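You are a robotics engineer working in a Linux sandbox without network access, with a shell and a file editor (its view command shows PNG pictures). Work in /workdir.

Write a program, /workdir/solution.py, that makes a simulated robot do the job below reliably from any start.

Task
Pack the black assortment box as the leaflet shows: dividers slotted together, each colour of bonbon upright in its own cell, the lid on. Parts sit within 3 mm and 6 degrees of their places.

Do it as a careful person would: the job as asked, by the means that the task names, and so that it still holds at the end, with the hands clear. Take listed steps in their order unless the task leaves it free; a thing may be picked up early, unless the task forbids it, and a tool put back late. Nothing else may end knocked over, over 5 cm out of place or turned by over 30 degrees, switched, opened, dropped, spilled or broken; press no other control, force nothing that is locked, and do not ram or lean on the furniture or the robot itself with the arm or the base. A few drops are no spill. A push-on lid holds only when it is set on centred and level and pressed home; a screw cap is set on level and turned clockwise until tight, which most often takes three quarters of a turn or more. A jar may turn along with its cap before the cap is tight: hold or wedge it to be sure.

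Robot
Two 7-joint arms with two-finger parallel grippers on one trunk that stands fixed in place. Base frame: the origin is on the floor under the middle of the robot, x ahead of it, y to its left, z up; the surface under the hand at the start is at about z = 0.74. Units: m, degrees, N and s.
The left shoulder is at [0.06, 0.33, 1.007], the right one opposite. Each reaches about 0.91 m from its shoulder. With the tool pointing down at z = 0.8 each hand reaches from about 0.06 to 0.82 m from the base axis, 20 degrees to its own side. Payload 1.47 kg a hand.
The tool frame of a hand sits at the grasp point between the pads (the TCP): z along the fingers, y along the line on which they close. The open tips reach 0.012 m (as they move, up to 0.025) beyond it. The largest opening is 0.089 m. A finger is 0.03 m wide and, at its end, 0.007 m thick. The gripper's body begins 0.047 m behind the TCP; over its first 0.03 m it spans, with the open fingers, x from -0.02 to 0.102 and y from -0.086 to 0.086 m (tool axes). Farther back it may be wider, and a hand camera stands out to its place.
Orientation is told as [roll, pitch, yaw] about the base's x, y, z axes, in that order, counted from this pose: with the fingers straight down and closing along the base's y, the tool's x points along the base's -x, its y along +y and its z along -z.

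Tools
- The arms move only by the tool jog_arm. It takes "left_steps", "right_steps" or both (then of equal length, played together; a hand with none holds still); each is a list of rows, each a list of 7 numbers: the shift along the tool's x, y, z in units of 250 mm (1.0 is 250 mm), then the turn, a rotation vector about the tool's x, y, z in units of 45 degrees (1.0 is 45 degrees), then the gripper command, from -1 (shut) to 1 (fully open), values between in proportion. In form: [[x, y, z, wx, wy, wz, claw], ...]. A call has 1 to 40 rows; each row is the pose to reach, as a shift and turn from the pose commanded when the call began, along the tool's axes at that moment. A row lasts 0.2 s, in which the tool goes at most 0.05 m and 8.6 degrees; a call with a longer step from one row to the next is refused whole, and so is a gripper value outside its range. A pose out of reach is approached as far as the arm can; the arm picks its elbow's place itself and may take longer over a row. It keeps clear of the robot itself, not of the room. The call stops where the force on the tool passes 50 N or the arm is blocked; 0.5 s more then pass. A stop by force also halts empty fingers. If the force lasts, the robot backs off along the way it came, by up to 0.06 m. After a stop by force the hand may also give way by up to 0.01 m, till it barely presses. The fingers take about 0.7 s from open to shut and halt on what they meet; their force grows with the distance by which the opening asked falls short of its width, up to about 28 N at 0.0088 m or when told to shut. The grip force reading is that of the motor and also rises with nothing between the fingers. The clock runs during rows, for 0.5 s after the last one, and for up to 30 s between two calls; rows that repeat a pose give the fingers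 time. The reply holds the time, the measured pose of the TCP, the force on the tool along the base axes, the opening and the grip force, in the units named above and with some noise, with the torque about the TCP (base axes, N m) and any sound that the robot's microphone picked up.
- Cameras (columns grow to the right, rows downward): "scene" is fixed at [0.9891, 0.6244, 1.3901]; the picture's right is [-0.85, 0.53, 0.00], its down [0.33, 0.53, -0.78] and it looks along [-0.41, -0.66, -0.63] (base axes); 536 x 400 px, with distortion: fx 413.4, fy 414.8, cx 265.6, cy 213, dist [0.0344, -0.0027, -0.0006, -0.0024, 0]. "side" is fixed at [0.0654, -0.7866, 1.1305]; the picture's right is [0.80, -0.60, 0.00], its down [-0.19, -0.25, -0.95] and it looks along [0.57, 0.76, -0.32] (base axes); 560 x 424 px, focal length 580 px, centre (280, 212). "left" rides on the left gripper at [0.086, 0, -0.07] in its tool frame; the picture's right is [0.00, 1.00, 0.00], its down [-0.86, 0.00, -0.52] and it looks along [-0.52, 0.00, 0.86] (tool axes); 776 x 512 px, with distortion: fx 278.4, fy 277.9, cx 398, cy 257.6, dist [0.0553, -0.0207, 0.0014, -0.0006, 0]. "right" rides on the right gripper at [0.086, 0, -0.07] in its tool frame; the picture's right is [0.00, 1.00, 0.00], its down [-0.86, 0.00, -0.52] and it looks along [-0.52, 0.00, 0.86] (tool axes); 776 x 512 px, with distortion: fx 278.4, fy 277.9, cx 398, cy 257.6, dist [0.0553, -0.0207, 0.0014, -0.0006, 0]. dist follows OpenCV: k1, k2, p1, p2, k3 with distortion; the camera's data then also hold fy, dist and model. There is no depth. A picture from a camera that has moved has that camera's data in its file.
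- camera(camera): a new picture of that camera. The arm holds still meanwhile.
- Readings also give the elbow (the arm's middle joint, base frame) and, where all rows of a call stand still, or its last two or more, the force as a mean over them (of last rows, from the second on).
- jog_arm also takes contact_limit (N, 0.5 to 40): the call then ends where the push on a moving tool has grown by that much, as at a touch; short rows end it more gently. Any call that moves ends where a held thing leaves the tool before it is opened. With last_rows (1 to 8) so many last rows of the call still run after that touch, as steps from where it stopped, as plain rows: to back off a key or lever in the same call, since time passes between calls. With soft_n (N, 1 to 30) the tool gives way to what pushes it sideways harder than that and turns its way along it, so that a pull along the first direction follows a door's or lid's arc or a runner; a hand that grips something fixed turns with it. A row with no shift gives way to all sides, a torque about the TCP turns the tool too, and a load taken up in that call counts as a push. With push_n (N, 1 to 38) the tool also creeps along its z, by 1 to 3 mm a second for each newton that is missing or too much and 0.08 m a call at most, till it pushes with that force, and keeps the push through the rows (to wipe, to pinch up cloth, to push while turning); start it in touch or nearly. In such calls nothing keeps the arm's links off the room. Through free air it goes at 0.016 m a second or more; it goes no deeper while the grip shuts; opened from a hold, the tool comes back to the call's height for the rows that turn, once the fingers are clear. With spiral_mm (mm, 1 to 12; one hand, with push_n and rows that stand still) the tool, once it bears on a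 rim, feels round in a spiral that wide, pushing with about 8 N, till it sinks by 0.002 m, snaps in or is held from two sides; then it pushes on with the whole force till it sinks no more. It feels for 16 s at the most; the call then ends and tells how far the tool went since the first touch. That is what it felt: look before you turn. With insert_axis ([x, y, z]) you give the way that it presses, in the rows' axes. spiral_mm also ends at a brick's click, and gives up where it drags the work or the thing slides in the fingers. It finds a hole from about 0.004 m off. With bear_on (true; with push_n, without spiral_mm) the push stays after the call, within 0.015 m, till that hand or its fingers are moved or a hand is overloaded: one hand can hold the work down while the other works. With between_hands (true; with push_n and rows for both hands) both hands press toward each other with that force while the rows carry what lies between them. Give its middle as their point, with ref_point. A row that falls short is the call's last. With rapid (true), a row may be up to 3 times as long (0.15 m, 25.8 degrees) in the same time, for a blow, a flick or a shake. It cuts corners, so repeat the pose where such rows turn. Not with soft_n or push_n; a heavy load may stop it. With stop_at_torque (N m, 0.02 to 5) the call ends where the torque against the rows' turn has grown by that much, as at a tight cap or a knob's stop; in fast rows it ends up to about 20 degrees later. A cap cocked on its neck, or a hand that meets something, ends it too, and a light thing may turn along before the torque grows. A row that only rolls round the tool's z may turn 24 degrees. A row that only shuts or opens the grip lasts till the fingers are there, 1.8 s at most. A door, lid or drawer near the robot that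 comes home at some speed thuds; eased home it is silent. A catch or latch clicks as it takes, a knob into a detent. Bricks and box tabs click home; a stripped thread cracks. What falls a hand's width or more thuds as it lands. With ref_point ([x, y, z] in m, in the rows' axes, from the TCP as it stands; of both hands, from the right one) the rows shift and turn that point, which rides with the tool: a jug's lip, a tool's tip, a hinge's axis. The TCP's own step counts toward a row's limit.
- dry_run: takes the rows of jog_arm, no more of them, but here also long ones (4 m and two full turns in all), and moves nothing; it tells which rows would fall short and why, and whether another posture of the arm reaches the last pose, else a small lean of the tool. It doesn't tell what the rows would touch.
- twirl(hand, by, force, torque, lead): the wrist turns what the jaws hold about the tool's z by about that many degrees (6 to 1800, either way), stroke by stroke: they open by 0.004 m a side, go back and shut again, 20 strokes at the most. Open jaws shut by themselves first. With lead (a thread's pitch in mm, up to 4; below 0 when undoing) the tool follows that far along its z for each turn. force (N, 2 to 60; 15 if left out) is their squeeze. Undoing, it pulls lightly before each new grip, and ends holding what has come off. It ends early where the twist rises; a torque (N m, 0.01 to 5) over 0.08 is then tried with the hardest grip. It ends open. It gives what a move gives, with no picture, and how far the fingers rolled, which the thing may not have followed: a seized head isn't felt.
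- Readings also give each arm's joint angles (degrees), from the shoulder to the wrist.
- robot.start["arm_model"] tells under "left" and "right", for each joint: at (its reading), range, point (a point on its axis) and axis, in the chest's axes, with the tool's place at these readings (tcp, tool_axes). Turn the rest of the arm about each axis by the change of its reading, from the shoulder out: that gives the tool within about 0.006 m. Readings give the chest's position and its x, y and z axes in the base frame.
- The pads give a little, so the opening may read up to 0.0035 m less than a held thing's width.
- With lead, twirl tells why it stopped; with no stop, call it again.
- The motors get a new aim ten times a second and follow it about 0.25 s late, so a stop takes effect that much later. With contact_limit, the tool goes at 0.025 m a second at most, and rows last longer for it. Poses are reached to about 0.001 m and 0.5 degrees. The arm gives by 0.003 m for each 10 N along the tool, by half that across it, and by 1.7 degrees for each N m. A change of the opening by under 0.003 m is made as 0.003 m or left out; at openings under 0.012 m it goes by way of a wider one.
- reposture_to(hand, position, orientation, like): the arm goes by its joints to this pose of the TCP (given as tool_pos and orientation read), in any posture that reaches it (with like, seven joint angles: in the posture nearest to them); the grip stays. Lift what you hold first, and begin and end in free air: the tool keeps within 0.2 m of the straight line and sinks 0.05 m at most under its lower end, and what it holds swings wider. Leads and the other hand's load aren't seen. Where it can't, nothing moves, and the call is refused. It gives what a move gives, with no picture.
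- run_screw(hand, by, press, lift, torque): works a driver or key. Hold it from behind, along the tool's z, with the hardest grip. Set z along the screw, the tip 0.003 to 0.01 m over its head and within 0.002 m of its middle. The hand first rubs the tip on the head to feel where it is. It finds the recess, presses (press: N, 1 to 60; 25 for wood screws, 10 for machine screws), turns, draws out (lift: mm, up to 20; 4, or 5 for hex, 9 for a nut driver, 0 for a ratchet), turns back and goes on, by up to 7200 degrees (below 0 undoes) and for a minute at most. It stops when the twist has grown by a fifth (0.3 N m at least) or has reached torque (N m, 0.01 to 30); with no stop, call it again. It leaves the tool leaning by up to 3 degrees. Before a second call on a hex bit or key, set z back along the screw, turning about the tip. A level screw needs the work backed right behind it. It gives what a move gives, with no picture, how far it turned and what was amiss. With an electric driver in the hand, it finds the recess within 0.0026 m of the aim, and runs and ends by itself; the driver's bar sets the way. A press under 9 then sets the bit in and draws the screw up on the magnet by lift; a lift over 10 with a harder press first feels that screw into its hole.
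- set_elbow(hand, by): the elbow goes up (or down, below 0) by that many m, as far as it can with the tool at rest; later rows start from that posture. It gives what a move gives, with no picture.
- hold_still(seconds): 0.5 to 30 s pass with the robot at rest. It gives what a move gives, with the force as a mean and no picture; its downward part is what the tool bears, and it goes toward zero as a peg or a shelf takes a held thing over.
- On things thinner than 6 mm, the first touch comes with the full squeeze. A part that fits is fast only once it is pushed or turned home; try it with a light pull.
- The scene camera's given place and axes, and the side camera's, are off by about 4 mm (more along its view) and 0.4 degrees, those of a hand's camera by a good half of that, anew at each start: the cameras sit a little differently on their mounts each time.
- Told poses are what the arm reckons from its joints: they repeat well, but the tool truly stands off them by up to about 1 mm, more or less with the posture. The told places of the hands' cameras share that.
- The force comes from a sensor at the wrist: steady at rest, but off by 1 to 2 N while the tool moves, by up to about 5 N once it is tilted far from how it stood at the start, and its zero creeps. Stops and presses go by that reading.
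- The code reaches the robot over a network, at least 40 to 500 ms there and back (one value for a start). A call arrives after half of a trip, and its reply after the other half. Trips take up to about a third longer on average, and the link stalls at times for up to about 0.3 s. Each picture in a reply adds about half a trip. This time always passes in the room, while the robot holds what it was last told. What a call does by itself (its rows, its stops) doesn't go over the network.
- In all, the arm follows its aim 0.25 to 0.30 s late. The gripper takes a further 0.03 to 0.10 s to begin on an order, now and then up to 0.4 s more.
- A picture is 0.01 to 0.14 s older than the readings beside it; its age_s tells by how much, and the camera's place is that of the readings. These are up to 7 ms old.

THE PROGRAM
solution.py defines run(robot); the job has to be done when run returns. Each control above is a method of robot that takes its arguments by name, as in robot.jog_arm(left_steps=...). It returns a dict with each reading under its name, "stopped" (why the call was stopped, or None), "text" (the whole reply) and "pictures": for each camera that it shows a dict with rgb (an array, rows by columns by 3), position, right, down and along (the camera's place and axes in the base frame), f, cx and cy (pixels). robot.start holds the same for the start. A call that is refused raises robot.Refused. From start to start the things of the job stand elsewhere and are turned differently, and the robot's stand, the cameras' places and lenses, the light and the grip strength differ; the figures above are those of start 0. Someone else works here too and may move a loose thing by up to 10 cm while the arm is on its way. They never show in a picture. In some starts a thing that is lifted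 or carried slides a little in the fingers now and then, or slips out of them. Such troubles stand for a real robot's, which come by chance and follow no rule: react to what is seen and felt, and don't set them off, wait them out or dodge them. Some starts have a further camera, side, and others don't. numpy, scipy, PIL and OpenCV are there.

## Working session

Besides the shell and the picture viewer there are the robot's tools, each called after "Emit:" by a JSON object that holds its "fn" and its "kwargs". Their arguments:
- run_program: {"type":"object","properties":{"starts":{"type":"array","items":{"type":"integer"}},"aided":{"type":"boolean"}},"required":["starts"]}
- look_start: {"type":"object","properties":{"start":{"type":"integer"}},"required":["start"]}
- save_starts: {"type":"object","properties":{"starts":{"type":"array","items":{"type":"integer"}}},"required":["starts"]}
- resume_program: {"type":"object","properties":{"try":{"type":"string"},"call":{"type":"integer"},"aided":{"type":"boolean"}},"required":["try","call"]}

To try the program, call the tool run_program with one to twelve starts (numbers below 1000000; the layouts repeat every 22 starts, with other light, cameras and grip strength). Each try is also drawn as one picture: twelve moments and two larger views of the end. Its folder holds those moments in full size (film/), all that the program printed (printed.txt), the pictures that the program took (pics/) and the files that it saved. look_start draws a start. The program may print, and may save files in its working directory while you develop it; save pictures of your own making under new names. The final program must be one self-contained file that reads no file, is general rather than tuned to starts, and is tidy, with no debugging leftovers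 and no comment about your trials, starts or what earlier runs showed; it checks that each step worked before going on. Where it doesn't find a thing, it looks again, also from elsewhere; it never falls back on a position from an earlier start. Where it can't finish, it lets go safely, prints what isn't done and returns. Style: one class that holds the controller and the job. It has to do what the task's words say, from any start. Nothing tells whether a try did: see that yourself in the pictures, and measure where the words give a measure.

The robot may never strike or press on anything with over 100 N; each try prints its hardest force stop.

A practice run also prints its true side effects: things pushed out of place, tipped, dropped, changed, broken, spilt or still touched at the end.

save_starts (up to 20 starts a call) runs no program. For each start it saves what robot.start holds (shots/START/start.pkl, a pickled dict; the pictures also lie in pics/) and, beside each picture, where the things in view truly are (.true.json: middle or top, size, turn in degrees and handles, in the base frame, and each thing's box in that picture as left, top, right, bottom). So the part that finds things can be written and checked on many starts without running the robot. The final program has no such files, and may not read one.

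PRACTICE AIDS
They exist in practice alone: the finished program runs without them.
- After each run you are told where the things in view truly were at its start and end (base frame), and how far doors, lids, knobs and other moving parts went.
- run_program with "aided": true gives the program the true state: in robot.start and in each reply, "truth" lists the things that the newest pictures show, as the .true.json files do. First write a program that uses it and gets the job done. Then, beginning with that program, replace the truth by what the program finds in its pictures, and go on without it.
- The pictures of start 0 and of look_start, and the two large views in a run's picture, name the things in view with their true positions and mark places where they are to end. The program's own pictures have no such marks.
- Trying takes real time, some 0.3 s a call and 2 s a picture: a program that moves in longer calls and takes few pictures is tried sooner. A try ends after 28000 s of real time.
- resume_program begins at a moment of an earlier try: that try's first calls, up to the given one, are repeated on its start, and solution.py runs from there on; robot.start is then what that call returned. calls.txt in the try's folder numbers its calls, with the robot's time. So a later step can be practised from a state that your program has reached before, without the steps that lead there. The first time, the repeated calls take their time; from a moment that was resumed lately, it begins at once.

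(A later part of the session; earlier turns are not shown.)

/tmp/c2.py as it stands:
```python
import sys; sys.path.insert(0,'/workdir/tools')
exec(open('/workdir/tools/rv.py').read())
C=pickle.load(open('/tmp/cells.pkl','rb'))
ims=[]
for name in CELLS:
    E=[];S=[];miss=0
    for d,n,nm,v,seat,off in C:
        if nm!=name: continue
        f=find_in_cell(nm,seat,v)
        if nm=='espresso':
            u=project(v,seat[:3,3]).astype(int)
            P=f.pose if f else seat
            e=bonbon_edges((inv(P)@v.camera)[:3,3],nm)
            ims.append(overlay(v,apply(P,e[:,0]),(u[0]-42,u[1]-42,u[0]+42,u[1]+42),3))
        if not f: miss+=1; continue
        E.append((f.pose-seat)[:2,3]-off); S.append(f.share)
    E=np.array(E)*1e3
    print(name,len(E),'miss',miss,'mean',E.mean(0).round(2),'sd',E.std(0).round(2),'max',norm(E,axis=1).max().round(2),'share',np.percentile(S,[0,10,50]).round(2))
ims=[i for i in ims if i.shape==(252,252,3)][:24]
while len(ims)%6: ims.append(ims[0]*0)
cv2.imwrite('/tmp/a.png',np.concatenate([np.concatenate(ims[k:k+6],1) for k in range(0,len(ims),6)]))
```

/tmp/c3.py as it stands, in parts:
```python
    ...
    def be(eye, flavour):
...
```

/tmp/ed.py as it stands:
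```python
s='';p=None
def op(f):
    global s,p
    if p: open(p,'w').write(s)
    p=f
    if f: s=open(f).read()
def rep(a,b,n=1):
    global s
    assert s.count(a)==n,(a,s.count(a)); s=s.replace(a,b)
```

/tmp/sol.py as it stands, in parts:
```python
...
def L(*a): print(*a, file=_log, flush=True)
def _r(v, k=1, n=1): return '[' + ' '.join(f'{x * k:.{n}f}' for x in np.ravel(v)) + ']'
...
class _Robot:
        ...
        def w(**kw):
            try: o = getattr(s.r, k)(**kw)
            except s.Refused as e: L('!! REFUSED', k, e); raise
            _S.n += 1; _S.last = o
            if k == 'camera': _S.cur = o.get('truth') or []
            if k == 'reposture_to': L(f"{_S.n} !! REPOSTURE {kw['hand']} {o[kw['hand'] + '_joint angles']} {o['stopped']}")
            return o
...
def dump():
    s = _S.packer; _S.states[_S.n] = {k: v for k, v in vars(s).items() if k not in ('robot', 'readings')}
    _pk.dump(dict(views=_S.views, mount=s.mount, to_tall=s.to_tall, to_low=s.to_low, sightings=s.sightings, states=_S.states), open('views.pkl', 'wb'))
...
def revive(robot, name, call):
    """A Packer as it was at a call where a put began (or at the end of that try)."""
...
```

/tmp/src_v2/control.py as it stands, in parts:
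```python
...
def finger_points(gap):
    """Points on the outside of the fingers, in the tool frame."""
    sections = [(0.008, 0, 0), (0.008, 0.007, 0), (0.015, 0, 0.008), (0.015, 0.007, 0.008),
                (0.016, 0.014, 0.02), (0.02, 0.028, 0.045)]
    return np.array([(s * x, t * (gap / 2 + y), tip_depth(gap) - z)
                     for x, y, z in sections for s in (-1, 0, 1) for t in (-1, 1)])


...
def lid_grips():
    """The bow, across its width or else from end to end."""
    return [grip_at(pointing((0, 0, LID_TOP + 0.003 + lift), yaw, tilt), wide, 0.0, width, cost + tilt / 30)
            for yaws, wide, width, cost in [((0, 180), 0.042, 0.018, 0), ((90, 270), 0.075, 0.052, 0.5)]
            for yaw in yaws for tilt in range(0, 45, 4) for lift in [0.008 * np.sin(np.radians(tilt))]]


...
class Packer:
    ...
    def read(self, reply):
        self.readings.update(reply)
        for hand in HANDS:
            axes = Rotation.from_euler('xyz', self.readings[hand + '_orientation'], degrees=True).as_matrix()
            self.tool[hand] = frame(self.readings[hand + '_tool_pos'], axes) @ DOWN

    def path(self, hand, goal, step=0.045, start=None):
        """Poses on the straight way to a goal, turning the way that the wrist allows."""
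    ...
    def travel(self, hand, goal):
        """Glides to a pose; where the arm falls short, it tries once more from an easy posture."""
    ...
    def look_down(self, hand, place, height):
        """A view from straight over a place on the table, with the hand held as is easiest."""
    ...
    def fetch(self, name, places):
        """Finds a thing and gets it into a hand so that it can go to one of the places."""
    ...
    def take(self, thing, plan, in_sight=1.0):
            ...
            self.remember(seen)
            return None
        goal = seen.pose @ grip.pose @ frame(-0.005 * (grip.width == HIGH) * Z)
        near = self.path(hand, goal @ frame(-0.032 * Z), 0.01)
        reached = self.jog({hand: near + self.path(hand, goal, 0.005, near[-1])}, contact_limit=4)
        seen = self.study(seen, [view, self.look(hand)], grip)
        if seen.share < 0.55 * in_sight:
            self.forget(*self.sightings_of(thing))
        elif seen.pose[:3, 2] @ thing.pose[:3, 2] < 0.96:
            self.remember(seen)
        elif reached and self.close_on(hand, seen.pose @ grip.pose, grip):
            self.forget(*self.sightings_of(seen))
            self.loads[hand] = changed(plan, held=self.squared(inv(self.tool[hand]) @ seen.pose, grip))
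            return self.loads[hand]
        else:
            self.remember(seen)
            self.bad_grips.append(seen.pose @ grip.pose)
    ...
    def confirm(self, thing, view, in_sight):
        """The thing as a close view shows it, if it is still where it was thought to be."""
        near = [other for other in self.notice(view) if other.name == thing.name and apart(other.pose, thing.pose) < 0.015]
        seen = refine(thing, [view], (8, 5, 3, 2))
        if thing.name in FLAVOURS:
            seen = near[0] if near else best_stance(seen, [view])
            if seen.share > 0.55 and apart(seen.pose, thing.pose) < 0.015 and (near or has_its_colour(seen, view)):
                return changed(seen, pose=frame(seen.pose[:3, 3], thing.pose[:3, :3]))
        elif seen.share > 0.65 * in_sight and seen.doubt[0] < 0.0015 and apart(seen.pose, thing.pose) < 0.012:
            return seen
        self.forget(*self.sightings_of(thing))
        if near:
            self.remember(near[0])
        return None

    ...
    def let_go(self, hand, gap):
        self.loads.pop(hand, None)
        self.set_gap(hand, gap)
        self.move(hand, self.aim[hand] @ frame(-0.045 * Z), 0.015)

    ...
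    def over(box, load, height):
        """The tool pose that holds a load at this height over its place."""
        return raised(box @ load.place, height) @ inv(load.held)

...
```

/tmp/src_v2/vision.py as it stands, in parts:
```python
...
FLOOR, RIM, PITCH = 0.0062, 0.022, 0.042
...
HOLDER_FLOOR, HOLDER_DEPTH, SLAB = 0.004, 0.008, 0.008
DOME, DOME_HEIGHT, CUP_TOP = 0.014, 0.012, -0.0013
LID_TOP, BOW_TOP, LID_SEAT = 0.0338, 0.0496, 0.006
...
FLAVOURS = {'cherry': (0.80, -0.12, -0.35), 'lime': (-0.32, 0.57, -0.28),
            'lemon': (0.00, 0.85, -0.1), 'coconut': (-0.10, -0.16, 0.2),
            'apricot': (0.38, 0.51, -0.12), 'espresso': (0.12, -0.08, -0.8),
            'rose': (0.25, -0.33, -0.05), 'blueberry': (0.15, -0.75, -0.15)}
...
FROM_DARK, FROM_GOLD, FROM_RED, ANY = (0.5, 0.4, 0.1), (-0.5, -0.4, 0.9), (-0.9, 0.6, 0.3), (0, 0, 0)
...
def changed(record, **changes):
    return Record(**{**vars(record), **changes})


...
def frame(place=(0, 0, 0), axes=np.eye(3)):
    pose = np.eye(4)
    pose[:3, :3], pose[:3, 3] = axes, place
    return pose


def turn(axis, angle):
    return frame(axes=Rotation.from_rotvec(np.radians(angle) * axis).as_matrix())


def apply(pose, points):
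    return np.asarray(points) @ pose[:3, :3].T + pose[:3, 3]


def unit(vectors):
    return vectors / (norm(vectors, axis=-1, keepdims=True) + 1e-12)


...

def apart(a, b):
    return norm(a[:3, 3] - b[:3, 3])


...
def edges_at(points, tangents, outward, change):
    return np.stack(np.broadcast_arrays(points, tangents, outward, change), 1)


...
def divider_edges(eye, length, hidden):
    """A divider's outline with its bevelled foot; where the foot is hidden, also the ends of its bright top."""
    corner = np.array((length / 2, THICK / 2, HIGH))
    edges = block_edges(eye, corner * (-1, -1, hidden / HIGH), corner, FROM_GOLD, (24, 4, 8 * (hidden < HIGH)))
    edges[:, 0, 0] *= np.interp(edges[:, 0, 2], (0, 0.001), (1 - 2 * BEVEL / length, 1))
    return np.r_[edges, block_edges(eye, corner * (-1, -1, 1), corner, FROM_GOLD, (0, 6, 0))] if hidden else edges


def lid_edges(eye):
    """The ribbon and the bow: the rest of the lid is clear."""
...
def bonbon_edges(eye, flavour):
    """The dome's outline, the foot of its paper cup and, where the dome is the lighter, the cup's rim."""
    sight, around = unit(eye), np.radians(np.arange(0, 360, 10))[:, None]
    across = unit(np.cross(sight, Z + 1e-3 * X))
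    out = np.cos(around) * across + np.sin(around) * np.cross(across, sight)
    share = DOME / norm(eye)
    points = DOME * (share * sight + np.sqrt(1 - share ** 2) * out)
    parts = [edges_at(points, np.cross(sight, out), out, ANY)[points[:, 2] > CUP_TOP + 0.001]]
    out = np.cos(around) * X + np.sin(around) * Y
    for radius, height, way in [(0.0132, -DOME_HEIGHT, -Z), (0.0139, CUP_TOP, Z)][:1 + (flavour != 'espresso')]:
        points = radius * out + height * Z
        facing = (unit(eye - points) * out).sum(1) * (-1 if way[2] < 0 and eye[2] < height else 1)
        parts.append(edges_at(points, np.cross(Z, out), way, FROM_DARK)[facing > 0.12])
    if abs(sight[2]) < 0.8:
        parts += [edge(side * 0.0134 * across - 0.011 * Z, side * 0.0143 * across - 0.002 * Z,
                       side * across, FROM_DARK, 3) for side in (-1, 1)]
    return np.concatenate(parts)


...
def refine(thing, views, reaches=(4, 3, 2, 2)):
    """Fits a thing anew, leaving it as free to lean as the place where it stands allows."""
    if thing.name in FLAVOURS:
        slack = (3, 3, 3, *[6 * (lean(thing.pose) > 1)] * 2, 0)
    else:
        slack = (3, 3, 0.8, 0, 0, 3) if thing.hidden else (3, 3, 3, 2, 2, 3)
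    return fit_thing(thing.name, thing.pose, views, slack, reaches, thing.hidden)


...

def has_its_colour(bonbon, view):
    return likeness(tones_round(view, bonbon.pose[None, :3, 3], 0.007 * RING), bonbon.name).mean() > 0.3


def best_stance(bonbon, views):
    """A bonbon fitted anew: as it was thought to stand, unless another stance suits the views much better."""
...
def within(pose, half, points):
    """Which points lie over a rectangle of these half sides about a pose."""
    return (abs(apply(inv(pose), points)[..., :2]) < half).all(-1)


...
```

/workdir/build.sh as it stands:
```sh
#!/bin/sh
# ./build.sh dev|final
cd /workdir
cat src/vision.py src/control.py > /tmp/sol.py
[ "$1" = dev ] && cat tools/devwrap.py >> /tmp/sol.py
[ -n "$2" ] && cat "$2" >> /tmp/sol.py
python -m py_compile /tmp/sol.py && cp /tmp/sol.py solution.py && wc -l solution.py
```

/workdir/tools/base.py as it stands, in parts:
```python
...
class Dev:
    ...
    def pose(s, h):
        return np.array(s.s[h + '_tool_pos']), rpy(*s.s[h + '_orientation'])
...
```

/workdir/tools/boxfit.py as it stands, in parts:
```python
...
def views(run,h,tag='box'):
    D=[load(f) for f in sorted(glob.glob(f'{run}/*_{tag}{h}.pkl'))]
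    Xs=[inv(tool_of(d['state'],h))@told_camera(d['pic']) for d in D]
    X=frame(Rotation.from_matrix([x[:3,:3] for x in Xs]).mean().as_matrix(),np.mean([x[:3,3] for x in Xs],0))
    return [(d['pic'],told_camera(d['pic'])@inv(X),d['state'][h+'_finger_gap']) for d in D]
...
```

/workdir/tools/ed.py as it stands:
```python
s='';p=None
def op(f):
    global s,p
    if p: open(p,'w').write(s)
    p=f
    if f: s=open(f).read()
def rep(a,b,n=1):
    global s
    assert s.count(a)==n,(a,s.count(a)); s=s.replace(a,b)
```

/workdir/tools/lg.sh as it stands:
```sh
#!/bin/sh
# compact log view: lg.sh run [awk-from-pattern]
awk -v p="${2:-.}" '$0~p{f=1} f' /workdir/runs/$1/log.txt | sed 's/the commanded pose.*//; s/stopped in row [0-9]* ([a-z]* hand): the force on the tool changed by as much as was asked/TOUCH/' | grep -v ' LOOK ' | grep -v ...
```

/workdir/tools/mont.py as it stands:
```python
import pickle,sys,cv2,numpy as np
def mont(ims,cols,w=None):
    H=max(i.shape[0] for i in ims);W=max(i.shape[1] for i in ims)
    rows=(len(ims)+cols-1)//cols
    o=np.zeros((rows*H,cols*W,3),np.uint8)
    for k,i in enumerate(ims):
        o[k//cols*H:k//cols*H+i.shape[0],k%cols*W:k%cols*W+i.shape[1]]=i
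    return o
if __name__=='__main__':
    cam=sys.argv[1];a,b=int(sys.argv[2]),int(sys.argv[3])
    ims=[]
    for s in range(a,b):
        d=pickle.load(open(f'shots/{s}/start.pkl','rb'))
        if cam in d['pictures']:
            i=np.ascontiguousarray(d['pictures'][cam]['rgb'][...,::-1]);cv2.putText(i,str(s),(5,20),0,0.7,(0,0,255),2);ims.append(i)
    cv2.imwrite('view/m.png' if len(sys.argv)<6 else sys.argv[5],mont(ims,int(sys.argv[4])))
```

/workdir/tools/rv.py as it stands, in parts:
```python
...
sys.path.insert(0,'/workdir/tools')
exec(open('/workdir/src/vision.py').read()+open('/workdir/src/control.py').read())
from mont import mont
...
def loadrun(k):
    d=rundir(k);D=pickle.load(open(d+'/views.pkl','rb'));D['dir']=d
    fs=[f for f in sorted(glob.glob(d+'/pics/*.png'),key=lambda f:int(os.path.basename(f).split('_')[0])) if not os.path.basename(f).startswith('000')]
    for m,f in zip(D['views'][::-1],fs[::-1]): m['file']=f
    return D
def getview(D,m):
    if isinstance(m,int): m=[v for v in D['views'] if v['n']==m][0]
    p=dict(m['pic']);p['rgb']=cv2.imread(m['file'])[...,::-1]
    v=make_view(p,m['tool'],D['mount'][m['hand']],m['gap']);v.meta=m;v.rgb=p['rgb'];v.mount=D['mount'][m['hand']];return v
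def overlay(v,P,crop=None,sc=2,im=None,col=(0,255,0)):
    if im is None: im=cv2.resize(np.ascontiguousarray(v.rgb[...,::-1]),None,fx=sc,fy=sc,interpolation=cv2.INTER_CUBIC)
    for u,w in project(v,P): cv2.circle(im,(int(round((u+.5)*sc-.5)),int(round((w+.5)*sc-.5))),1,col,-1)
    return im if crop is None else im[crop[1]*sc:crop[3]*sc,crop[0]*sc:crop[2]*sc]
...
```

```bash
cd /workdir; cat > /tmp/e.py <<'E'
exec(open('tools/ed.py').read()); op('src/vision.py')
rep('''    """The dome's outline, the foot of its paper cup and, where the dome is the lighter, the cup's rim."""
    sight, around = unit(eye), np.radians(np.arange(0, 360, 10))[:, None]
''','''    """The dome's outline, the foot of its paper cup and, where the dome is the lighter, the cup's rim."""
    sight, around, dark = unit(eye), np.radians(np.arange(0, 360, 10))[:, None], flavour == 'espresso'
''')
rep('''    share = DOME / norm(eye)
    points = DOME * (share * sight + np.sqrt(1 - share ** 2) * out)
    parts = [edges_at(points, np.cross(sight, out), out, ANY)[points[:, 2] > CUP_TOP + 0.001]]
''','''    share = DOME / norm(eye)
    size = DARK_CORE if dark and sight[2] > 0.92 else DOME
    points = size * (share * sight + np.sqrt(1 - share ** 2) * out)
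    parts = [edges_at(points, np.cross(sight, out), out, FROM_DARK if dark else ANY)[points[:, 2] > CUP_TOP + 0.001]]
''')
rep("[:1 + (flavour != 'espresso')]","[:2 - dark]")
rep("DOME, DOME_HEIGHT, CUP_TOP = 0.014, 0.012, -0.0013","DOME, DARK_CORE, DOME_HEIGHT, CUP_TOP = 0.014, 0.0134, 0.012, -0.0013")
rep('''def apart(a, b):
''','''def lean_alike(a, b):
    return a[:3, 2] @ b[:3, 2] > 0.96


def apart(a, b):
''')
op('src/control.py')
rep("        elif seen.pose[:3, 2] @ thing.pose[:3, 2] < 0.96:","        elif not lean_alike(seen.pose, thing.pose):")
rep('''        if thing.name in FLAVOURS:
            return best_stance(thing, views)
        seen = refine(thing, views)
''','''        """The thing as two close views show it; a bonbon keeps its axes unless it leans otherwise than thought."""
        if thing.name in FLAVOURS:
            seen = best_stance(thing, views)
            return shifted(thing, seen) if lean_alike(seen.pose, thing.pose) else seen
        seen = refine(thing, views)
''')
rep("                return changed(seen, pose=frame(seen.pose[:3, 3], thing.pose[:3, :3]))","                return shifted(thing, seen)")
op('src/vision.py')
rep('''def has_its_colour(''','''def shifted(bonbon, seen):
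    """A new fit of a bonbon, turned as the bonbon was thought to be."""
    return changed(seen, pose=frame(seen.pose[:3, 3], bonbon.pose[:3, :3]))


def has_its_colour(''')
op(None)
E
python /tmp/e.py; python /tmp/c2.py | tail -1
for x in "13:take failed short" "21:take failed espresso" "21:take failed lid" "3:take failed coconut"; do echo "--- $x"; tools/lg.sh 026_start${x%%:*} '== PUT' 175 | grep -B8 -A3 "${x#*:}"; done
```

```text
espresso 28 miss 0 mean [-0.07  0.18] sd [0.43 0.28] max 0.95 share [0.55 0.61 0.82]
--- 13:take failed short
== PUT short divider at call 24
   PLAN short divider [576 243 744] lean 0 left yaw 109 tilt 0 cost 1.35 crowd 1.75 room 0.226 twist -63 spare 0.210
25 t50 take/travel l [569.6 261.3 829.5] e[-0.1 0.3 0.5]0.3 F[0.0 -0.2 0.0] g20.0/0.1 q[3 5 -62]
   FIT confirm short divider [576.5 242.7 744.0] y108.9 l0.0 d[0.3 0.0 0.2][-0.0 0.0 -0.6] 1.00/84 TRUE [575 242 755] y-71 t0
27 t53 take l [570.3 261.0 779.9] e[0.1 -0.1 0.7]0.2 F[0.0 0.0 -0.1] g20.0/0.1 q[3 4 -61]
   FIT study short divider [576.5 242.6 744.2] y108.9 l0.0 d[0.0 -0.1 0.2][-0.0 0.0 0.0] 0.55/92 TRUE [575 242 755] y-71 t0
29 t55 take/let_go/set_gap l [570.3 261.0 779.9] e[0.1 -0.1 0.5]0.1 F[-0.1 -0.1 0.0] g20.0/0.0 q[3 4 -61]
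30 t56 take/let_go l [570.3 261.4 824.6] e[0.1 0.3 0.2]0.1 F[-0.1 -0.2 -0.3] g20.0/0.2 q[3 5 -62]
   !! take failed short divider
   PLAN short divider [614 256 744] lean 0 left yaw 108 tilt 0 cost 1.49 crowd 1.89 room 0.208 twist -66 spare 0.173
31 t58 take/travel l [608.5 275.2 828.7] e[0.4 1.0 -0.5]0.3 F[-0.3 -0.3 0.0] g20.0/0.1 q[2 4 -64]
   FIT confirm short divider [614.2 255.5 744.4] y108.8 l0.0 d[-0.0 -0.2 0.5][-0.0 -0.0 0.4] 1.00/84 TRUE [613 255 755] y-71 t0
--- 21:take failed espresso
== PUT espresso at call 146
   PLAN espresso [691 -168 760] lean 0 right yaw -105 tilt -0 cost -0.21 crowd 0.04 room 0.111 twist 61 spare 0.072
147 t280 take/travel r [691.6 -167.8 832.3] e[0.1 -0.2 0.7]0.2 F[-0.4 0.3 0.0] g44.4/0.2 q[23 -12 -65]
   FIT confirm espresso [689.9 -165.4 755.8] y-0.0 l0.0 d[-1.6 2.3 -3.8][-0.0 0.0 -0.0] 0.51/18 TRUE [690 -164 757] y113 t23
149 t284 take r [691.3 -163.1 781.1] e[0.3 -0.2 -0.4]0.2 F[-0.3 0.4 0.3] g44.0/0.2 q[24 -12 -66]
   FIT stance espresso [690.9 -164.2 757.9] y2.6 l23.1 d[-0.2 -1.2 -1.7][-19.2 12.9 4.8] 0.77/43 TRUE [690 -164 757] y113 t23
151 t286 take/let_go/set_gap r [691.3 -163.1 781.4] e[0.2 -0.1 -0.0]0.2 F[-0.4 0.1 0.0] g44.0/0.0 q[24 -12 -66]
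152 t288 take/let_go r [690.7 -162.8 826.3] e[-0.4 0.2 -0.1]0.2 F[-0.3 0.3 0.0] g44.0/0.0 q[24 -13 -65]
   !! take failed espresso
   PLAN espresso [691 -164 758] lean 23 right yaw -116 tilt -7 cost 0.54 crowd 0.29 room 0.087 twist 49 spare 0.041
153 t289 take/travel r [696.9 -157.7 828.8] e[-0.5 -0.1 -0.5]0.1 F[-0.5 0.5 -0.3] g44.0/0.1 q[25 -15 -53]
   FIT confirm espresso [691.6 -162.7 760.1] y2.9 l23.4 d[0.8 1.5 2.2][-1.1 -0.9 0.0] 0.90/27 TRUE [690 -164 757] y113 t23
--- 21:take failed lid
== PUT lid at call 168
   PLAN lid [827 303 740] lean 0 left yaw 128 tilt 28 cost 0.77 crowd 0.00 room 0.123 twist -61 spare 0.031
169 t323 take/travel l [804.1 331.1 845.1] e[-0.5 0.4 -1.2]0.3 F[0.5 -0.2 -0.2] g42.0/0.1 q[-9 5 -73]
   FIT confirm lid [824.6 303.1 739.6] y127.5 l1.0 d[-2.2 0.0 0.1][-0.5 0.3 0.0] 1.00/76 TRUE [823 305 766] y128 t0
171 t326 take l [815.6 312.6 802.4] e[-0.8 0.5 0.2]0.4 F[0.6 -0.1 0.6] g42.0/0.1 q[-7 6 -73] TOUCH; 
   FIT study lid [824.5 303.0 739.7] y127.5 l1.4 d[-0.0 -0.1 0.1][-0.0 0.7 0.0] 1.00/142 TRUE [823 305 766] y128 t0
173 t328 take/let_go/set_gap l [815.5 312.6 802.4] e[-0.1 0.0 0.0]0.1 F[0.1 0.0 0.3] g42.0/0.1 q[-7 6 -73]
174 t330 take/let_go l [802.8 329.0 841.5] e[0.6 -0.3 -0.5]0.1 F[0.4 -0.2 -0.2] g42.0/0.0 q[-9 6 -74]
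   !! take failed lid
   PLAN lid [825 303 740] lean 1 left yaw -142 tilt 21 cost 0.97 crowd 0.00 room 0.105 twist 46 spare 0.033
175 t334 take/travel l [802.1 288.4 847.5] e[-0.2 -0.0 0.4]0.4 F[0.3 0.0 0.1] g74.8/0.1 q[27 -35 37]
   FIT confirm lid [824.5 303.7 739.7] y127.7 l1.2 d[-0.0 0.6 0.0][0.1 -0.2 0.1] 1.00/68 TRUE [823 305 766] y128 t0
--- 3:take failed coconut
   PLAN coconut [562 -218 755] lean 0 right yaw 165 tilt 8 cost 0.53 crowd 0.56 room 0.215 twist -30 spare 0.243
98 t203 take/travel r [552.2 -215.6 826.4] e[-0.0 -0.4 0.2]0.2 F[0.4 -0.2 -0.1] g43.9/0.0 q[64 -50 14]
   FIT confirm coconut [561.4 -218.0 757.5] y-0.0 l0.0 d[-0.5 -0.2 2.5][-0.0 -0.0 -0.0] 0.56/25 TRUE [561 -218 757] y-105 t27
   FIT stance coconut [563.7 -218.6 761.4] y144.3 l25.1 d[2.3 -0.6 3.9][-31.8 -10.2 144.0] 0.93/51 TRUE [561 -218 757] y-105 t27
100 t207 take r [561.0 -218.1 782.7] e[0.3 -0.3 -0.5]0.2 F[0.4 -0.1 -0.2] g43.9/0.1 q[57 -43 8]
   FIT stance coconut [562.9 -218.3 758.3] y169.1 l26.4 d[-0.8 0.3 -3.1][-38.9 -4.0 166.0] 0.78/86 TRUE [561 -218 757] y-105 t27
102 t209 take/let_go/set_gap r [560.9 -218.1 782.8] e[0.1 -0.2 -0.3]0.2 F[0.5 -0.1 -0.1] g43.9/0.0 q[57 -43 8]
103 t211 take/let_go r [555.2 -216.5 827.2] e[0.5 -0.3 -0.4]0.3 F[0.4 -0.1 -0.2] g43.9/0.0 q[63 -50 13]
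   !! take failed coconut
   PLAN coconut [563 -218 758] lean 26 left yaw -175 tilt 26 cost 0.28 crowd 0.51 room 0.256 twist 64 spare 0.051
105 t220 take/travel l [528.0 -220.0 822.8] e[-2.8 -1.1 0.0]0.3 F[-0.3 -0.2 -0.3] g43.9/0.1 q[59 -7 76]
106 t221 take/travel l [530.7 -218.5 822.4] e[-0.1 0.4 -0.4]0.5 F[-0.6 -0.1 -0.2] g43.9/0.0 q[59 -7 76]
```

```bash
cd /workdir; cat > /tmp/t1.py <<'E'
import sys; sys.path.insert(0,'/workdir/tools')
exec(open('/workdir/tools/rv.py').read())
D=loadrun('026_start13'); v=getview(D,28)
P=frame((.5765,.2426,.7442))@turn(Z,108.9)
e=divider_edges((inv(P)@v.camera)[:3,3],0.081,0.008)
a=overlay(v,apply(P,e[:,0]),(250,180,550,440),2)
D=loadrun('026_start21'); w=getview(D,172)
P=frame((.8245,.303,.7397))@turn(Z,127.5)
b=overlay(w,apply(P,lid_edges((inv(P)@w.camera)[:3,3])[:,0]),(250,180,550,440),2)
cv2.imwrite('/tmp/a.png',np.concatenate([a,b],1))
E
python /tmp/t1.py; grep '^171 ' runs/026_start21/log.txt
```

```text
171 t326 take l [815.6 312.6 802.4] e[-0.8 0.5 0.2]0.4 F[0.6 -0.1 0.6] g42.0/0.1 q[-7 6 -73] stopped in row 9 (left hand): the force on the tool changed by as much as was asked; the commanded pose now lies on the row's line, as far along as the tool got
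```

View /tmp/a.png

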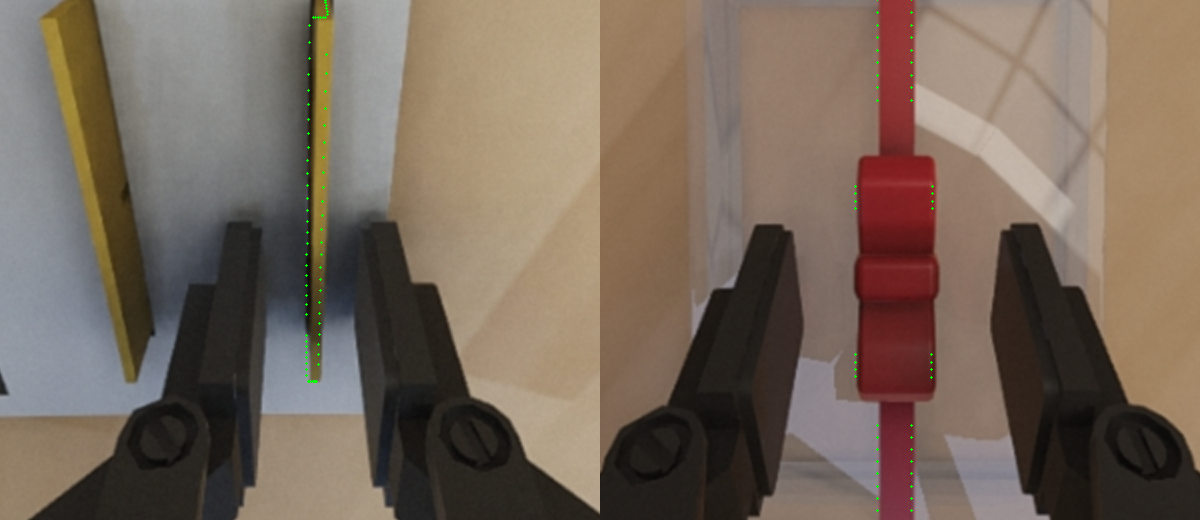

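```bash
cd /workdir; grep -H 'force on the tool changed' runs/0{14,15,26}_*/log.txt | grep -v slide_home | cut -c1-150; echo; grep -h -E 'FIT (study|stance)' runs/0{14,15,26}_*/log.txt | awk '{for(i=1;i<=NF;i++) if($i ~ /^[01]\.[0-9][0-9]\/[0-9]+$/){split($i,a,"/"); print $3, a[1]}}' | sort -k2 | head -14; cat > /tmp/t1.py <<'E'
import sys; sys.path.insert(0,'/workdir/tools')
exec(open('/workdir/tools/rv.py').read())
D=loadrun('021_start10')
ms=[m for m in D['views'] if 'hand_over' in m['who']]
print([(m['n'],m['who']) for m in ms])
import json
im=cv2.imread('start0/pics/000_side.png')
cv2.imwrite('/tmp/a.png',np.concatenate([getview(D,m).rgb[...,::-1] for m in ms[:2]],0))
E
python /tmp/t1.py
```

```text
runs/014_start37/log.txt:113 t207 start_afresh/empty/set_down r [443.4 4.7 774.1] e[0.3 0.1 2.4]0.2 F[-0.6 -0.1 -0.1] g27.2/4.8 q[41 -4 74] stopped in
runs/015_start15/log.txt:152 t236 start_afresh/empty/set_down r [417.1 -102.6 776.4] e[-1.0 0.1 5.1]0.1 F[0.2 0.2 -0.1] g2.5/24.0 q[52 -17 -6] stopped
runs/015_start15/log.txt:194 t290 start_afresh/empty/set_down r [422.7 -100.9 779.2] e[0.9 -0.4 8.9]0.3 F[0.2 0.5 0.5] g2.5/24.3 q[50 -17 -3] stopped 
runs/015_start15/log.txt:233 t341 start_afresh/empty/set_down r [421.4 -100.2 780.1] e[-1.0 -0.0 9.6]0.5 F[0.1 0.3 0.7] g2.5/24.4 q[47 -14 -2] stopped
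runs/015_start15/log.txt:273 t394 start_afresh/empty/set_down r [421.3 -100.7 776.0] e[-0.1 0.0 7.7]0.2 F[-0.1 0.3 0.5] g2.5/24.5 q[48 -15 -3] stopped
runs/015_start21/log.txt:62 t124 take/close_on l [586.6 70.1 778.0] e[-0.5 -0.3 4.4]0.2 F[0.2 0.0 0.3] g30.8/0.1 q[31 -5 117] stopped in row 6 (left h
runs/015_start21/log.txt:79 t155 take/close_on r [600.1 75.1 776.6] e[0.5 0.0 2.8]0.3 F[-0.3 0.2 0.7] g30.8/0.2 q[51 -23 104] stopped in row 7 (right 
runs/015_start21/log.txt:87 t180 start_afresh/empty/set_down r [490.9 4.3 765.3] e[-0.4 -0.3 5.9]0.3 F[-0.4 0.1 0.3] g22.0/18.6 q[44 -6 65] stopped in
runs/015_start21/log.txt:100 t210 take/close_on r [488.3 3.0 766.9] e[-0.2 -0.3 5.3]0.4 F[-0.4 0.1 0.2] g30.8/0.1 q[45 -8 62] stopped in row 5 (right 
runs/015_start21/log.txt:108 t221 take/close_on r [478.7 10.0 767.0] e[-0.1 -0.5 5.1]0.8 F[-0.4 0.3 0.6] g30.8/0.0 q[46 -7 61] stopped in row 4 (right
runs/026_start13/log.txt:85 t165 drop_in r [620.0 14.4 796.1] e[-0.2 -0.5 -0.1]0.2 F[0.8 0.4 -0.3] g27.3/6.2 q[40 -6 -90] stopped in row 5 (right hand
runs/026_start21/log.txt:171 t326 take l [815.6 312.6 802.4] e[-0.8 0.5 0.2]0.4 F[0.6 -0.1 0.6] g42.0/0.1 q[-7 6 -73] stopped in row 9 (left hand): th

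lime 0.04
short 0.51
short 0.55
short 0.62
coconut 0.65
cherry 0.71
coconut 0.73
cherry 0.74
coconut 0.74
espresso 0.74
coconut 0.76
coconut 0.76
short 0.76
short 0.76
[(28, 'go_on/hand_over/take'), (30, 'go_on/hand_over/take'), (87, 'go_on/hand_over/take'), (108, 'go_on/hand_over/take'), (110, 'go_on/hand_over/take')]
```

View /tmp/a.png

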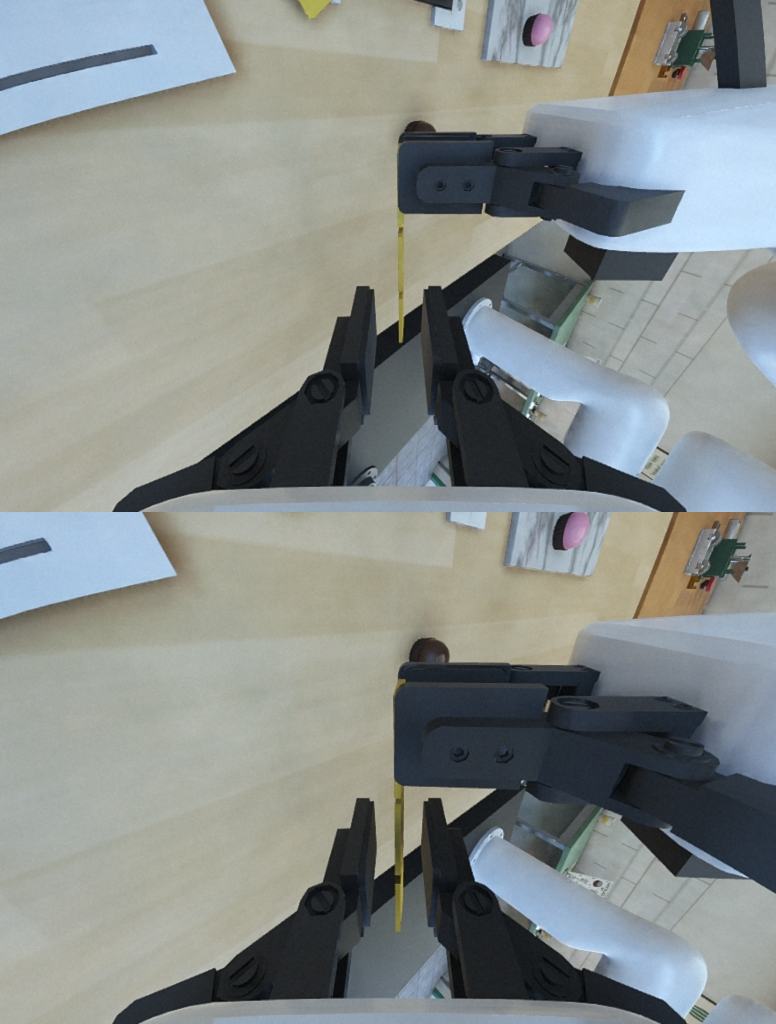

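```bash
cd /workdir; cat > /tmp/e.py <<'E'
exec(open('tools/ed.py').read()); op('src/control.py')
rep("[(0.008, 0, 0), (0.008, 0.007, 0), (0.015, 0, 0.008), (0.015, 0.007, 0.008),","[(0.012, 0, 0), (0.012, 0.007, 0), (0.0155, 0, 0.004), (0.0155, 0.007, 0.004),")
rep("for lift in [0.008 * np.sin(np.radians(tilt))]]","for lift in [0.012 * np.sin(np.radians(tilt))]]")
rep("        seen = refine(thing, views)\n","        seen = refine(refine(thing, views), views[-1:])\n")
op(None)
E
python /tmp/e.py; cat > /tmp/t1.py <<'E'
import sys,re; sys.path.insert(0,'/workdir/tools')
exec(open('/workdir/tools/rv.py').read())
for d in sorted(glob.glob('/workdir/runs/015_*')+glob.glob('/workdir/runs/026_*')+glob.glob('/workdir/runs/021_*')):
    D=loadrun(os.path.basename(d)); lines=open(d+'/log.txt').read().split('\n'); looks=[]
    for l in lines:
        if ' LOOK ' in l: looks.append(int(l.split()[0]))
        m=re.match(r'   FIT study (.*?) \[(.*?)\] y(\S+) l(\S+) .* (\S+)/\d+ ',l)
        if m and float(m[4])<5:
            name=m[1]; p=np.array(m[2].split(),float)/1000
            th=Record(name=name,pose=frame(p)@turn(Z,float(m[3])),hidden=0.008*(name!='lid' and p[2]<0.747 and p[2]>0.742 and 'x' ))if 0 else Record(name=name,pose=frame(p)@turn(Z,float(m[3])),hidden=0.008 if name!='lid' and 0.742<p[2]<0.7455 else 0.0)
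            vs=[getview(D,n) for n in looks[-2:]]
            a=refine(th,vs); b=refine(a,vs[1:])
            dd=(inv(a.pose)@b.pose)
            if a.share<0.9 or b.share<0.9 or norm(dd[:3,3])>0.0007: print(os.path.basename(d),looks[-1],name,m[5],'%.2f -> %.2f'%(a.share,b.share),(dd[:3,3]*1e3).round(1),Rotation.from_matrix(dd[:3,:3]).as_rotvec(degrees=True).round(1))
D=loadrun('021_start10')
E
python /tmp/t1.py; grep -E 'FIT (study|confirm)' runs/021_start10/log.txt | grep divider | cut -c1-150
```

```text
015_start13 14 long divider 0.98 0.94 -> 0.93 [ 0.7  0.1 -0.4] [ 0.  0. -0.]
015_start13 28 short divider 0.51 0.57 -> 0.92 [ 0.4  0.1 -0.3] [ 0. -0.  0.]
015_start13 52 short divider 0.87 0.88 -> 0.93 [ 0.4  0.2 -0.2] [ 0.  -0.   0.2]
015_start15 14 long divider 0.95 0.95 -> 0.90 [0.7 0.1 0.8] [-0.1 -0.4  0. ]
015_start15 28 short divider 0.90 0.90 -> 0.92 [-0.3  0.1 -0.2] [ 0.  -0.  -0.1]
015_start15 170 short divider 0.78 0.67 -> 0.62 [-1.2 -0.1 -0. ] [ 0.  -0.   0.1]
015_start15 210 short divider 0.76 0.66 -> 0.48 [ 2.3  0.  -0.1] [-0.   0.  -0.1]
015_start20 33 long divider 0.87 0.83 -> 0.89 [ 0. -0.  0.] [-0. -0.  0.]
015_start20 62 short divider 0.97 0.90 -> 0.93 [-0.7  0.1  0.5] [-0.  -0.   0.1]
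015_start3 14 long divider 0.97 0.90 -> 0.89 [ 0.3 -0.2  0.1] [-0.  -0.  -0.1]
015_start3 28 short divider 0.98 0.90 -> 0.89 [0.1 0.  0. ] [-0. -0. -0.]
015_start3 50 short divider 0.96 0.89 -> 0.92 [ 0. -0. -0.] [-0. -0. -0.]
015_start3 205 short divider 0.93 0.73 -> 0.73 [-0.2 -0.1  1.3] [ 0. -0.  0.]
015_start3 243 short divider 0.91 0.88 -> 0.86 [-0.1  0.   0.1] [0.3 0.3 0. ]
021_start10 50 short divider 0.80 0.79 -> 0.80 [-0.6  0.1  0.5] [ 0.  -0.  -0.1]
026_start13 28 short divider 0.55 0.55 -> 0.85 [-0.9  0.8  0.7] [ 0.  -0.   0.1]
026_start13 48 short divider 0.90 0.90 -> 0.93 [-0.4  0.1  0.3] [ 0.  -0.   0.2]
026_start13 170 lid 0.86 0.86 -> 0.96 [-0.1  0.3 -0. ] [-0.2 -0.4  0. ]
026_start15 28 short divider 0.93 0.93 -> 0.90 [-1.2  0.   0.9] [ 0.  -0.   0.1]
026_start17 14 long divider 0.89 0.89 -> 0.86 [0.  0.1 0.1] [-0. -0. -0.]
026_start17 28 short divider 0.92 0.92 -> 0.90 [1.5 0.  1.2] [ 0.  0. -0.]
026_start17 42 short divider 0.89 0.89 -> 0.88 [0.3 0.1 0.3] [-0. -0. -0.]
026_start21 172 lid 1.00 1.00 -> 1.00 [0.4 0.1 1. ] [ 0.2 -0.2 -0. ]
026_start3 14 long divider 0.91 0.91 -> 0.92 [ 1.1 -0.   0.6] [-0.  0.  0.]
026_start3 29 short divider 0.92 0.92 -> 0.90 [ 0.9 -0.1  0.7] [-0.   0.  -0.1]
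026_start3 43 short divider 0.92 0.92 -> 0.90 [-0.8 -0.1 -0.6] [ 0.  -0.   0.1]
026_start3 168 lid 0.83 0.82 -> 0.71 [ 0.5 -0.2  0.4] [-0.3  0.6  0.1]
   FIT confirm long divider [582.2 99.2 752.7] y104.2 l89.6 d[-0.0 0.4 0.2][-0.4 0.1 -1.0] 0.99/71 TRUE [593 102 753] y-76 t90
   FIT study long divider [582.2 99.4 752.3] y104.1 l89.7 d[-0.0 0.2 -0.4][0.1 -0.0 0.3] 0.96/138 TRUE [593 102 753] y-76 t90
   FIT confirm long divider [410.9 -5.8 835.9] y-179.6 l43.1 d[0.3 -0.4 0.2][-1.8 0.0 0.4] 0.69/50 TRUE [411 1 844] y1 t48
   FIT study long divider [411.2 -5.5 836.2] y-178.9 l43.5 d[0.2 0.2 0.2][0.4 1.1 -0.1] 0.53/76 TRUE [410 2 844] y1 t48
   FIT confirm short divider [545.0 100.9 744.4] y95.1 l0.0 d[1.9 1.6 0.2][0.0 -0.0 -0.2] 0.83/70 TRUE [545 103 763] y-85 t0
   FIT study short divider [544.8 101.0 744.9] y95.2 l0.0 d[-0.1 0.1 0.5][-0.0 -0.0 0.1] 0.80/134 TRUE [545 103 763] y-85 t0
   FIT confirm short divider [561.1 6.7 744.4] y36.7 l88.7 d[-1.7 3.1 6.8][-1.3 -2.3 -4.0] 0.99/71 TRUE [568 -1 746] y-143 t88
   FIT study short divider [561.3 6.9 744.8] y36.7 l88.3 d[0.2 0.2 0.4][-0.4 -0.0 -0.1] 0.98/141 TRUE [568 -1 746] y-143 t88
   FIT confirm short divider [430.2 7.4 833.8] y-0.4 l44.8 d[0.6 1.9 -1.1][-0.2 -0.2 -0.2] 0.50/36 TRUE [431 -2 843] y180 t44
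   FIT confirm short divider [420.1 -10.9 739.3] y60.0 l89.8 d[0.8 1.0 0.3][0.2 0.0 2.2] 0.99/71 TRUE [410 -6 741] y60 t90
   FIT study short divider [419.8 -10.8 739.5] y60.0 l89.4 d[-0.3 0.1 0.1][0.4 -0.0 0.0] 0.95/137 TRUE [410 -6 741] y60 t90
   FIT confirm short divider [493.4 6.6 834.4] y-179.8 l44.7 d[3.3 1.8 -0.1][0.2 -0.4 0.3] 0.71/51 TRUE [490 -2 843] y180 t45
   FIT study short divider [492.6 8.0 833.0] y-179.9 l44.3 d[-0.7 1.4 -1.4][0.4 0.0 -0.1] 0.53/77 TRUE [490 -2 843] y180 t45
```

```bash
cd /workdir; cat > /tmp/e.py <<'E'
exec(open('tools/ed.py').read()); op('src/control.py')
rep("        seen = refine(refine(thing, views), views[-1:])\n","        seen = refine(thing, views)\n        seen.share = max(seen.share, refine(seen, views[-1:]).share)\n")
op(None)
E
python /tmp/e.py; cat /tmp/ins.py | head -30; python /tmp/ins.py 026 2>&1 | tail -40
```

```text
import re,sys,glob
for f in sorted(sum([glob.glob(f'runs/{a}*/log.txt') for a in sys.argv[1:]],[])):
    out=[]
    for l in open(f):
        if l.startswith('== PUT'): out.append('\n  '+l.split()[2])
        m=re.match(r'\d+ t\d+ slide_home (\w) \[(.*?)\] e\[(.*?)\]\S+ F\[(.*?)\].*stopped in row (\d+)',l)
        if m: out.append(f"{m[1]}[{m[2]}] ez{m[3].split()[2]} F[{m[4]}]")
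    print(f,' '.join(o for o in out if not re.match(r'\n  (ch|lim|lem|co|ap|es)',o))[:1100])
runs/026_start13/log.txt 
  long l[604.7 9.1 781.8] ez4.3 F[-0.2 0.0 0.3] l[605.1 8.8 781.8] ez14.0 F[-0.2 -0.1 0.1] 
  short l[585.7 31.0 785.5] ez8.2 F[-0.2 -0.2 0.3] l[585.5 30.7 785.1] ez13.6 F[-0.3 -0.1 0.2] 
  short l[585.2 -10.1 784.4] ez6.4 F[-0.1 -0.2 0.2] l[585.2 -11.1 784.1] ez13.7 F[-0.3 0.0 0.7] 
  lid l[598.7 9.4 808.9] ez6.7 F[-0.2 0.1 0.1] l[598.4 8.3 808.3] ez13.4 F[-0.3 0.4 1.4]
runs/026_start15/log.txt 
  long l[653.6 -36.6 780.7] ez5.4 F[0.0 0.2 0.1] l[653.5 -36.7 780.7] ez14.0 F[0.3 0.1 0.5] 
  short l[635.0 -19.2 780.0] ez4.4 F[-0.3 0.2 0.8] l[634.9 -19.3 779.9] ez13.9 F[-0.3 0.2 0.9] 
  short l[635.1 -61.9 780.5] ez5.1 F[0.2 0.1 0.8] l[635.2 -62.1 780.5] ez14.0 F[0.1 0.4 0.5] 
  lid l[643.4 -41.4 807.4] ez5.6 F[0.4 0.0 1.3] l[643.4 -41.8 807.3] ez13.9 F[0.3 0.2 1.8]
runs/026_start17/log.txt 
  long l[654.2 60.7 781.0] ez4.2 F[-0.1 0.5 0.4] l[654.6 60.5 781.0] ez14.0 F[0.0 0.7 0.5] 
  short l[634.1 80.7 780.8] ez3.5 F[-0.1 0.1 0.0] l[634.5 80.5 781.0] ez14.2 F[0.0 0.1 -0.1] 
  short l[634.6 38.3 780.8] ez4.3 F[0.4 0.3 -0.4] l[635.0 38.1 781.0] ez14.2 F[0.3 0.3 0.0] 
  lid l[642.8 59.8 808.3] ez5.4 F[0.3 0.6 0.5] l[642.5 59.7 808.1] ez13.8 F[0.5 0.7 0.5]
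runs/026_start20/log.txt 
  long l[603.8 9.0 780.6] ez4.7 F[0.1 -0.2 0.2] l[604.1 8.6 780.6] ez14.0 F[0.0 0.1 0.6] 
  short l[586.0 29.5 781.9] ez4.6 F[-0.5 0.0 1.0] l[586.3 29.4 781.9] ez14.0 F[-0.4 -0.1 0.6] 
  short l[585.8 -12.5 782.0] ez5.2 F[-0.1 0.1 0.4] l[585.8 -12.7 782.0] ez14.0 F[-0.5 0.0 0.9] 
  lid l[601.6 8.4 806.9] ez4.8 F[-0.2 -0.2 -0.2] l[601.9 8.1 806.8] ez13.9 F[0.0 -0.1 0.4]
runs/026_start21/log.txt 
  long l[654.0 -41.2 781.3] ez4.7 F[0.0 0.2 0.5] l[654.1 -41.0 781.3] ez14.0 F[-0.1 0.5 0.5] 
  short l[636.8 -21.4 780.8] ez4.5 F[-0.1 0.3 0.5] l[636.9 -21.5 780.8] ez14.0 F[-0.1 0.5 0.6] 
  short r[634.7 -63.4 794.3] ez18.4 F[-0.6 0.1 0.4] r[634.7 -63.3 794.9] ez19.2 F[-1.2 0.4 0.4] r[633.6 -63.1 780.9] ez5.0 F[-0.5 0.0 0.4] r[633.7 -63.2 780.9] ez14.0 F[-0.5 -0.3 0.9] 
  lid l[647.2 -42.7 807.7] ez5.1 F[0.4 -0.2 0.4] l[647.1 -42.6 807.1] ez13.4 F[-1.7 0.4 2.0]
runs/026_start3/log.txt 
  long l[653.0 58.5 780.2] ez4.4 F[0.0 -0.2 0.5] l[653.4 58.1 780.2] ez14.0 F[-0.3 0.1 0.5] 
  short l[635.3 79.1 779.7] ez4.7 F[0.2 -0.2 0.5] l[635.3 79.0 779.7] ez14.0 F[-0.1 0.1 0.6] 
  short l[635.1 36.9 779.9] ez5.0 F[-0.1 0.1 0.7] l[635.3 36.9 779.8] ez13.9 F[-0.4 0.4 0.9] 
  lid l[650.8 59.2 806.3] ez5.8 F[-0.6 0.2 0.7] l[650.8 59.0 806.3] ez14.0 F[-0.9 0.1 1.1]
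```

```bash
cd /workdir; grep -H 'left the tool' runs/*/log.txt | cut -c1-260; ls runs | tr '\n' ' '
```

```text
runs/012_start21/log.txt:41 t73 put_divider/travel l [593.0 38.9 839.1] e[-41.6 101.3 27.3][0.1 0.2 -28.7] F[0.1 0.0 -0.5] T[0.02 0.01 0.00] g0.0/22.4 q7 -3 stopped in row 10 (left hand): the held thing left the tool; the commanded pose is now the measured one
runs/013_start16/log.txt:106 t214 move l [742.2 197.6 860.5] e[0.3 -0.3 -8.6][-0.2 0.1 0.1] F[-0.1 0.1 0.5] T[-0.03 0.00 0.00] g0.0/14.6 q[21 56 -22 52 19 74 -96] stopped in row 5 (left hand): the held thing left the tool; the commanded pose is now the measure
runs/015_start21/log.txt:49 t96 slide_home/carry/travel r [586.8 54.0 840.2] e[-48.5 118.0 24.8]72.9 F[-0.4 0.4 -0.1] g0.0/23.1 q[55 -28 -48] !! stopped in row 11 (right hand): the held thing left the tool; the commanded pose is now the measured one
runs/015_start21/log.txt:63 t125 take/close_on/set_gap l [586.7 70.4 778.5] e[0.1 0.3 0.5]0.2 F[0.4 -0.3 0.1] g19.2/0.0 q[31 -5 117] !! stopped in row 1 (left hand): the held thing left the tool; the commanded pose is now the measured one
runs/026_start13/log.txt:143 t279 drop_in/carry/travel r [503.5 51.3 841.4] e[-79.5 82.5 25.2]60.2 F[-0.4 0.2 -0.5] g23.9/0.0 q[36 5 -48] !! stopped in row 11 (right hand): the held thing left the tool; the commanded pose is now the measured one
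002_start1 004_start0 005_start0 006_start0 007_start0 008_start13 008_start9 009_start0 010_start0 011_start0 012_start10 012_start11 012_start21 012_start24 012_start3 012_start37 013_start0 013_start10 013_start16 013_start2 014_start11 014_start24 014_start3 014_start37 015_start13 015_start15 015_start20 015_start21 015_start3 016_start21 017_start21 018_start21 019_start21 020_start10 021_start10 022_start10 023_start10 024_start0 025_start16 026_start13 026_start15 026_start17 026_start20 026_start21 026_start3 
```

```bash
cd /workdir; grep 'PUT cherry' runs/026_start{3,17,20}/log.txt; cat > /tmp/x.py <<'E'
def run(robot):
    t = robot.hold_still(seconds=0.5)['t']
    best = None
    for nm in ('026_start17', '026_start20', '026_start3'):
        call = int([l for l in open(f'/workdir/runs/{nm}/log.txt') if 'PUT cherry' in l][0].split()[-1])
        tt = float([l for l in open(f'/workdir/runs/{nm}/calls.txt') if l.startswith(f'{call} ')][0].split()[1])
        if best is None or abs(tt + 1.5 - t) < best[0]: best = (abs(tt + 1.5 - t), nm, call)
    L(best)
    try:
        s = revive(robot, best[1], best[2]); rnd = np.random.default_rng(int(t))
        for name in ('cherry', 'lime', 'lemon', 'coconut', 'apricot', 'espresso'):
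            seat = frame((rnd.uniform(-0.06, 0.06), rnd.uniform(-0.04, 0.04), FLOOR + DOME_HEIGHT))
            load = s.fetch(name, [seat @ turn(Z, yaw) for yaw in range(0, 360, 30)])
            s.travel(load.hand, s.over(s.box, load, 0.061))
            s.let_go(load.hand, 0.044)
            v = s.look_down(load.hand, s.box[:3, 3], 0.2)
            L('DROP', name, _r(seat[:2, 3], 1e3, 0), [(x['name'][:4], _r(apply(inv(s.box), x['centre']), 1e3, 0), x['tilt']) for x in _S.cur if 'bonbon' in x['name'] and within(s.box, (0.12, 0.1), np.array(x['centre']))])
            _S.states[_S.n] = _cp.deepcopy({k: v for k, v in vars(s).items() if k not in ('robot', 'readings')}); L('STATE', _S.n)
    except Exception: L('!!', _tb.format_exc()); print(_tb.format_exc()[-300:])
    dump()
E
./build.sh dev /tmp/x.py; for s in 3 17 20; do c=$(grep 'PUT cherry' runs/026_start$s/log.txt | awk '{print $NF}'); grep "^$c " runs/026_start$s/calls.txt; done
```

```text
runs/026_start3/log.txt:== PUT cherry at call 53
runs/026_start17/log.txt:== PUT cherry at call 52
runs/026_start20/log.txt:== PUT cherry at call 54
1438 solution.py
53 113.4 s camera
52 94.6 s camera
54 102.9 s camera
```

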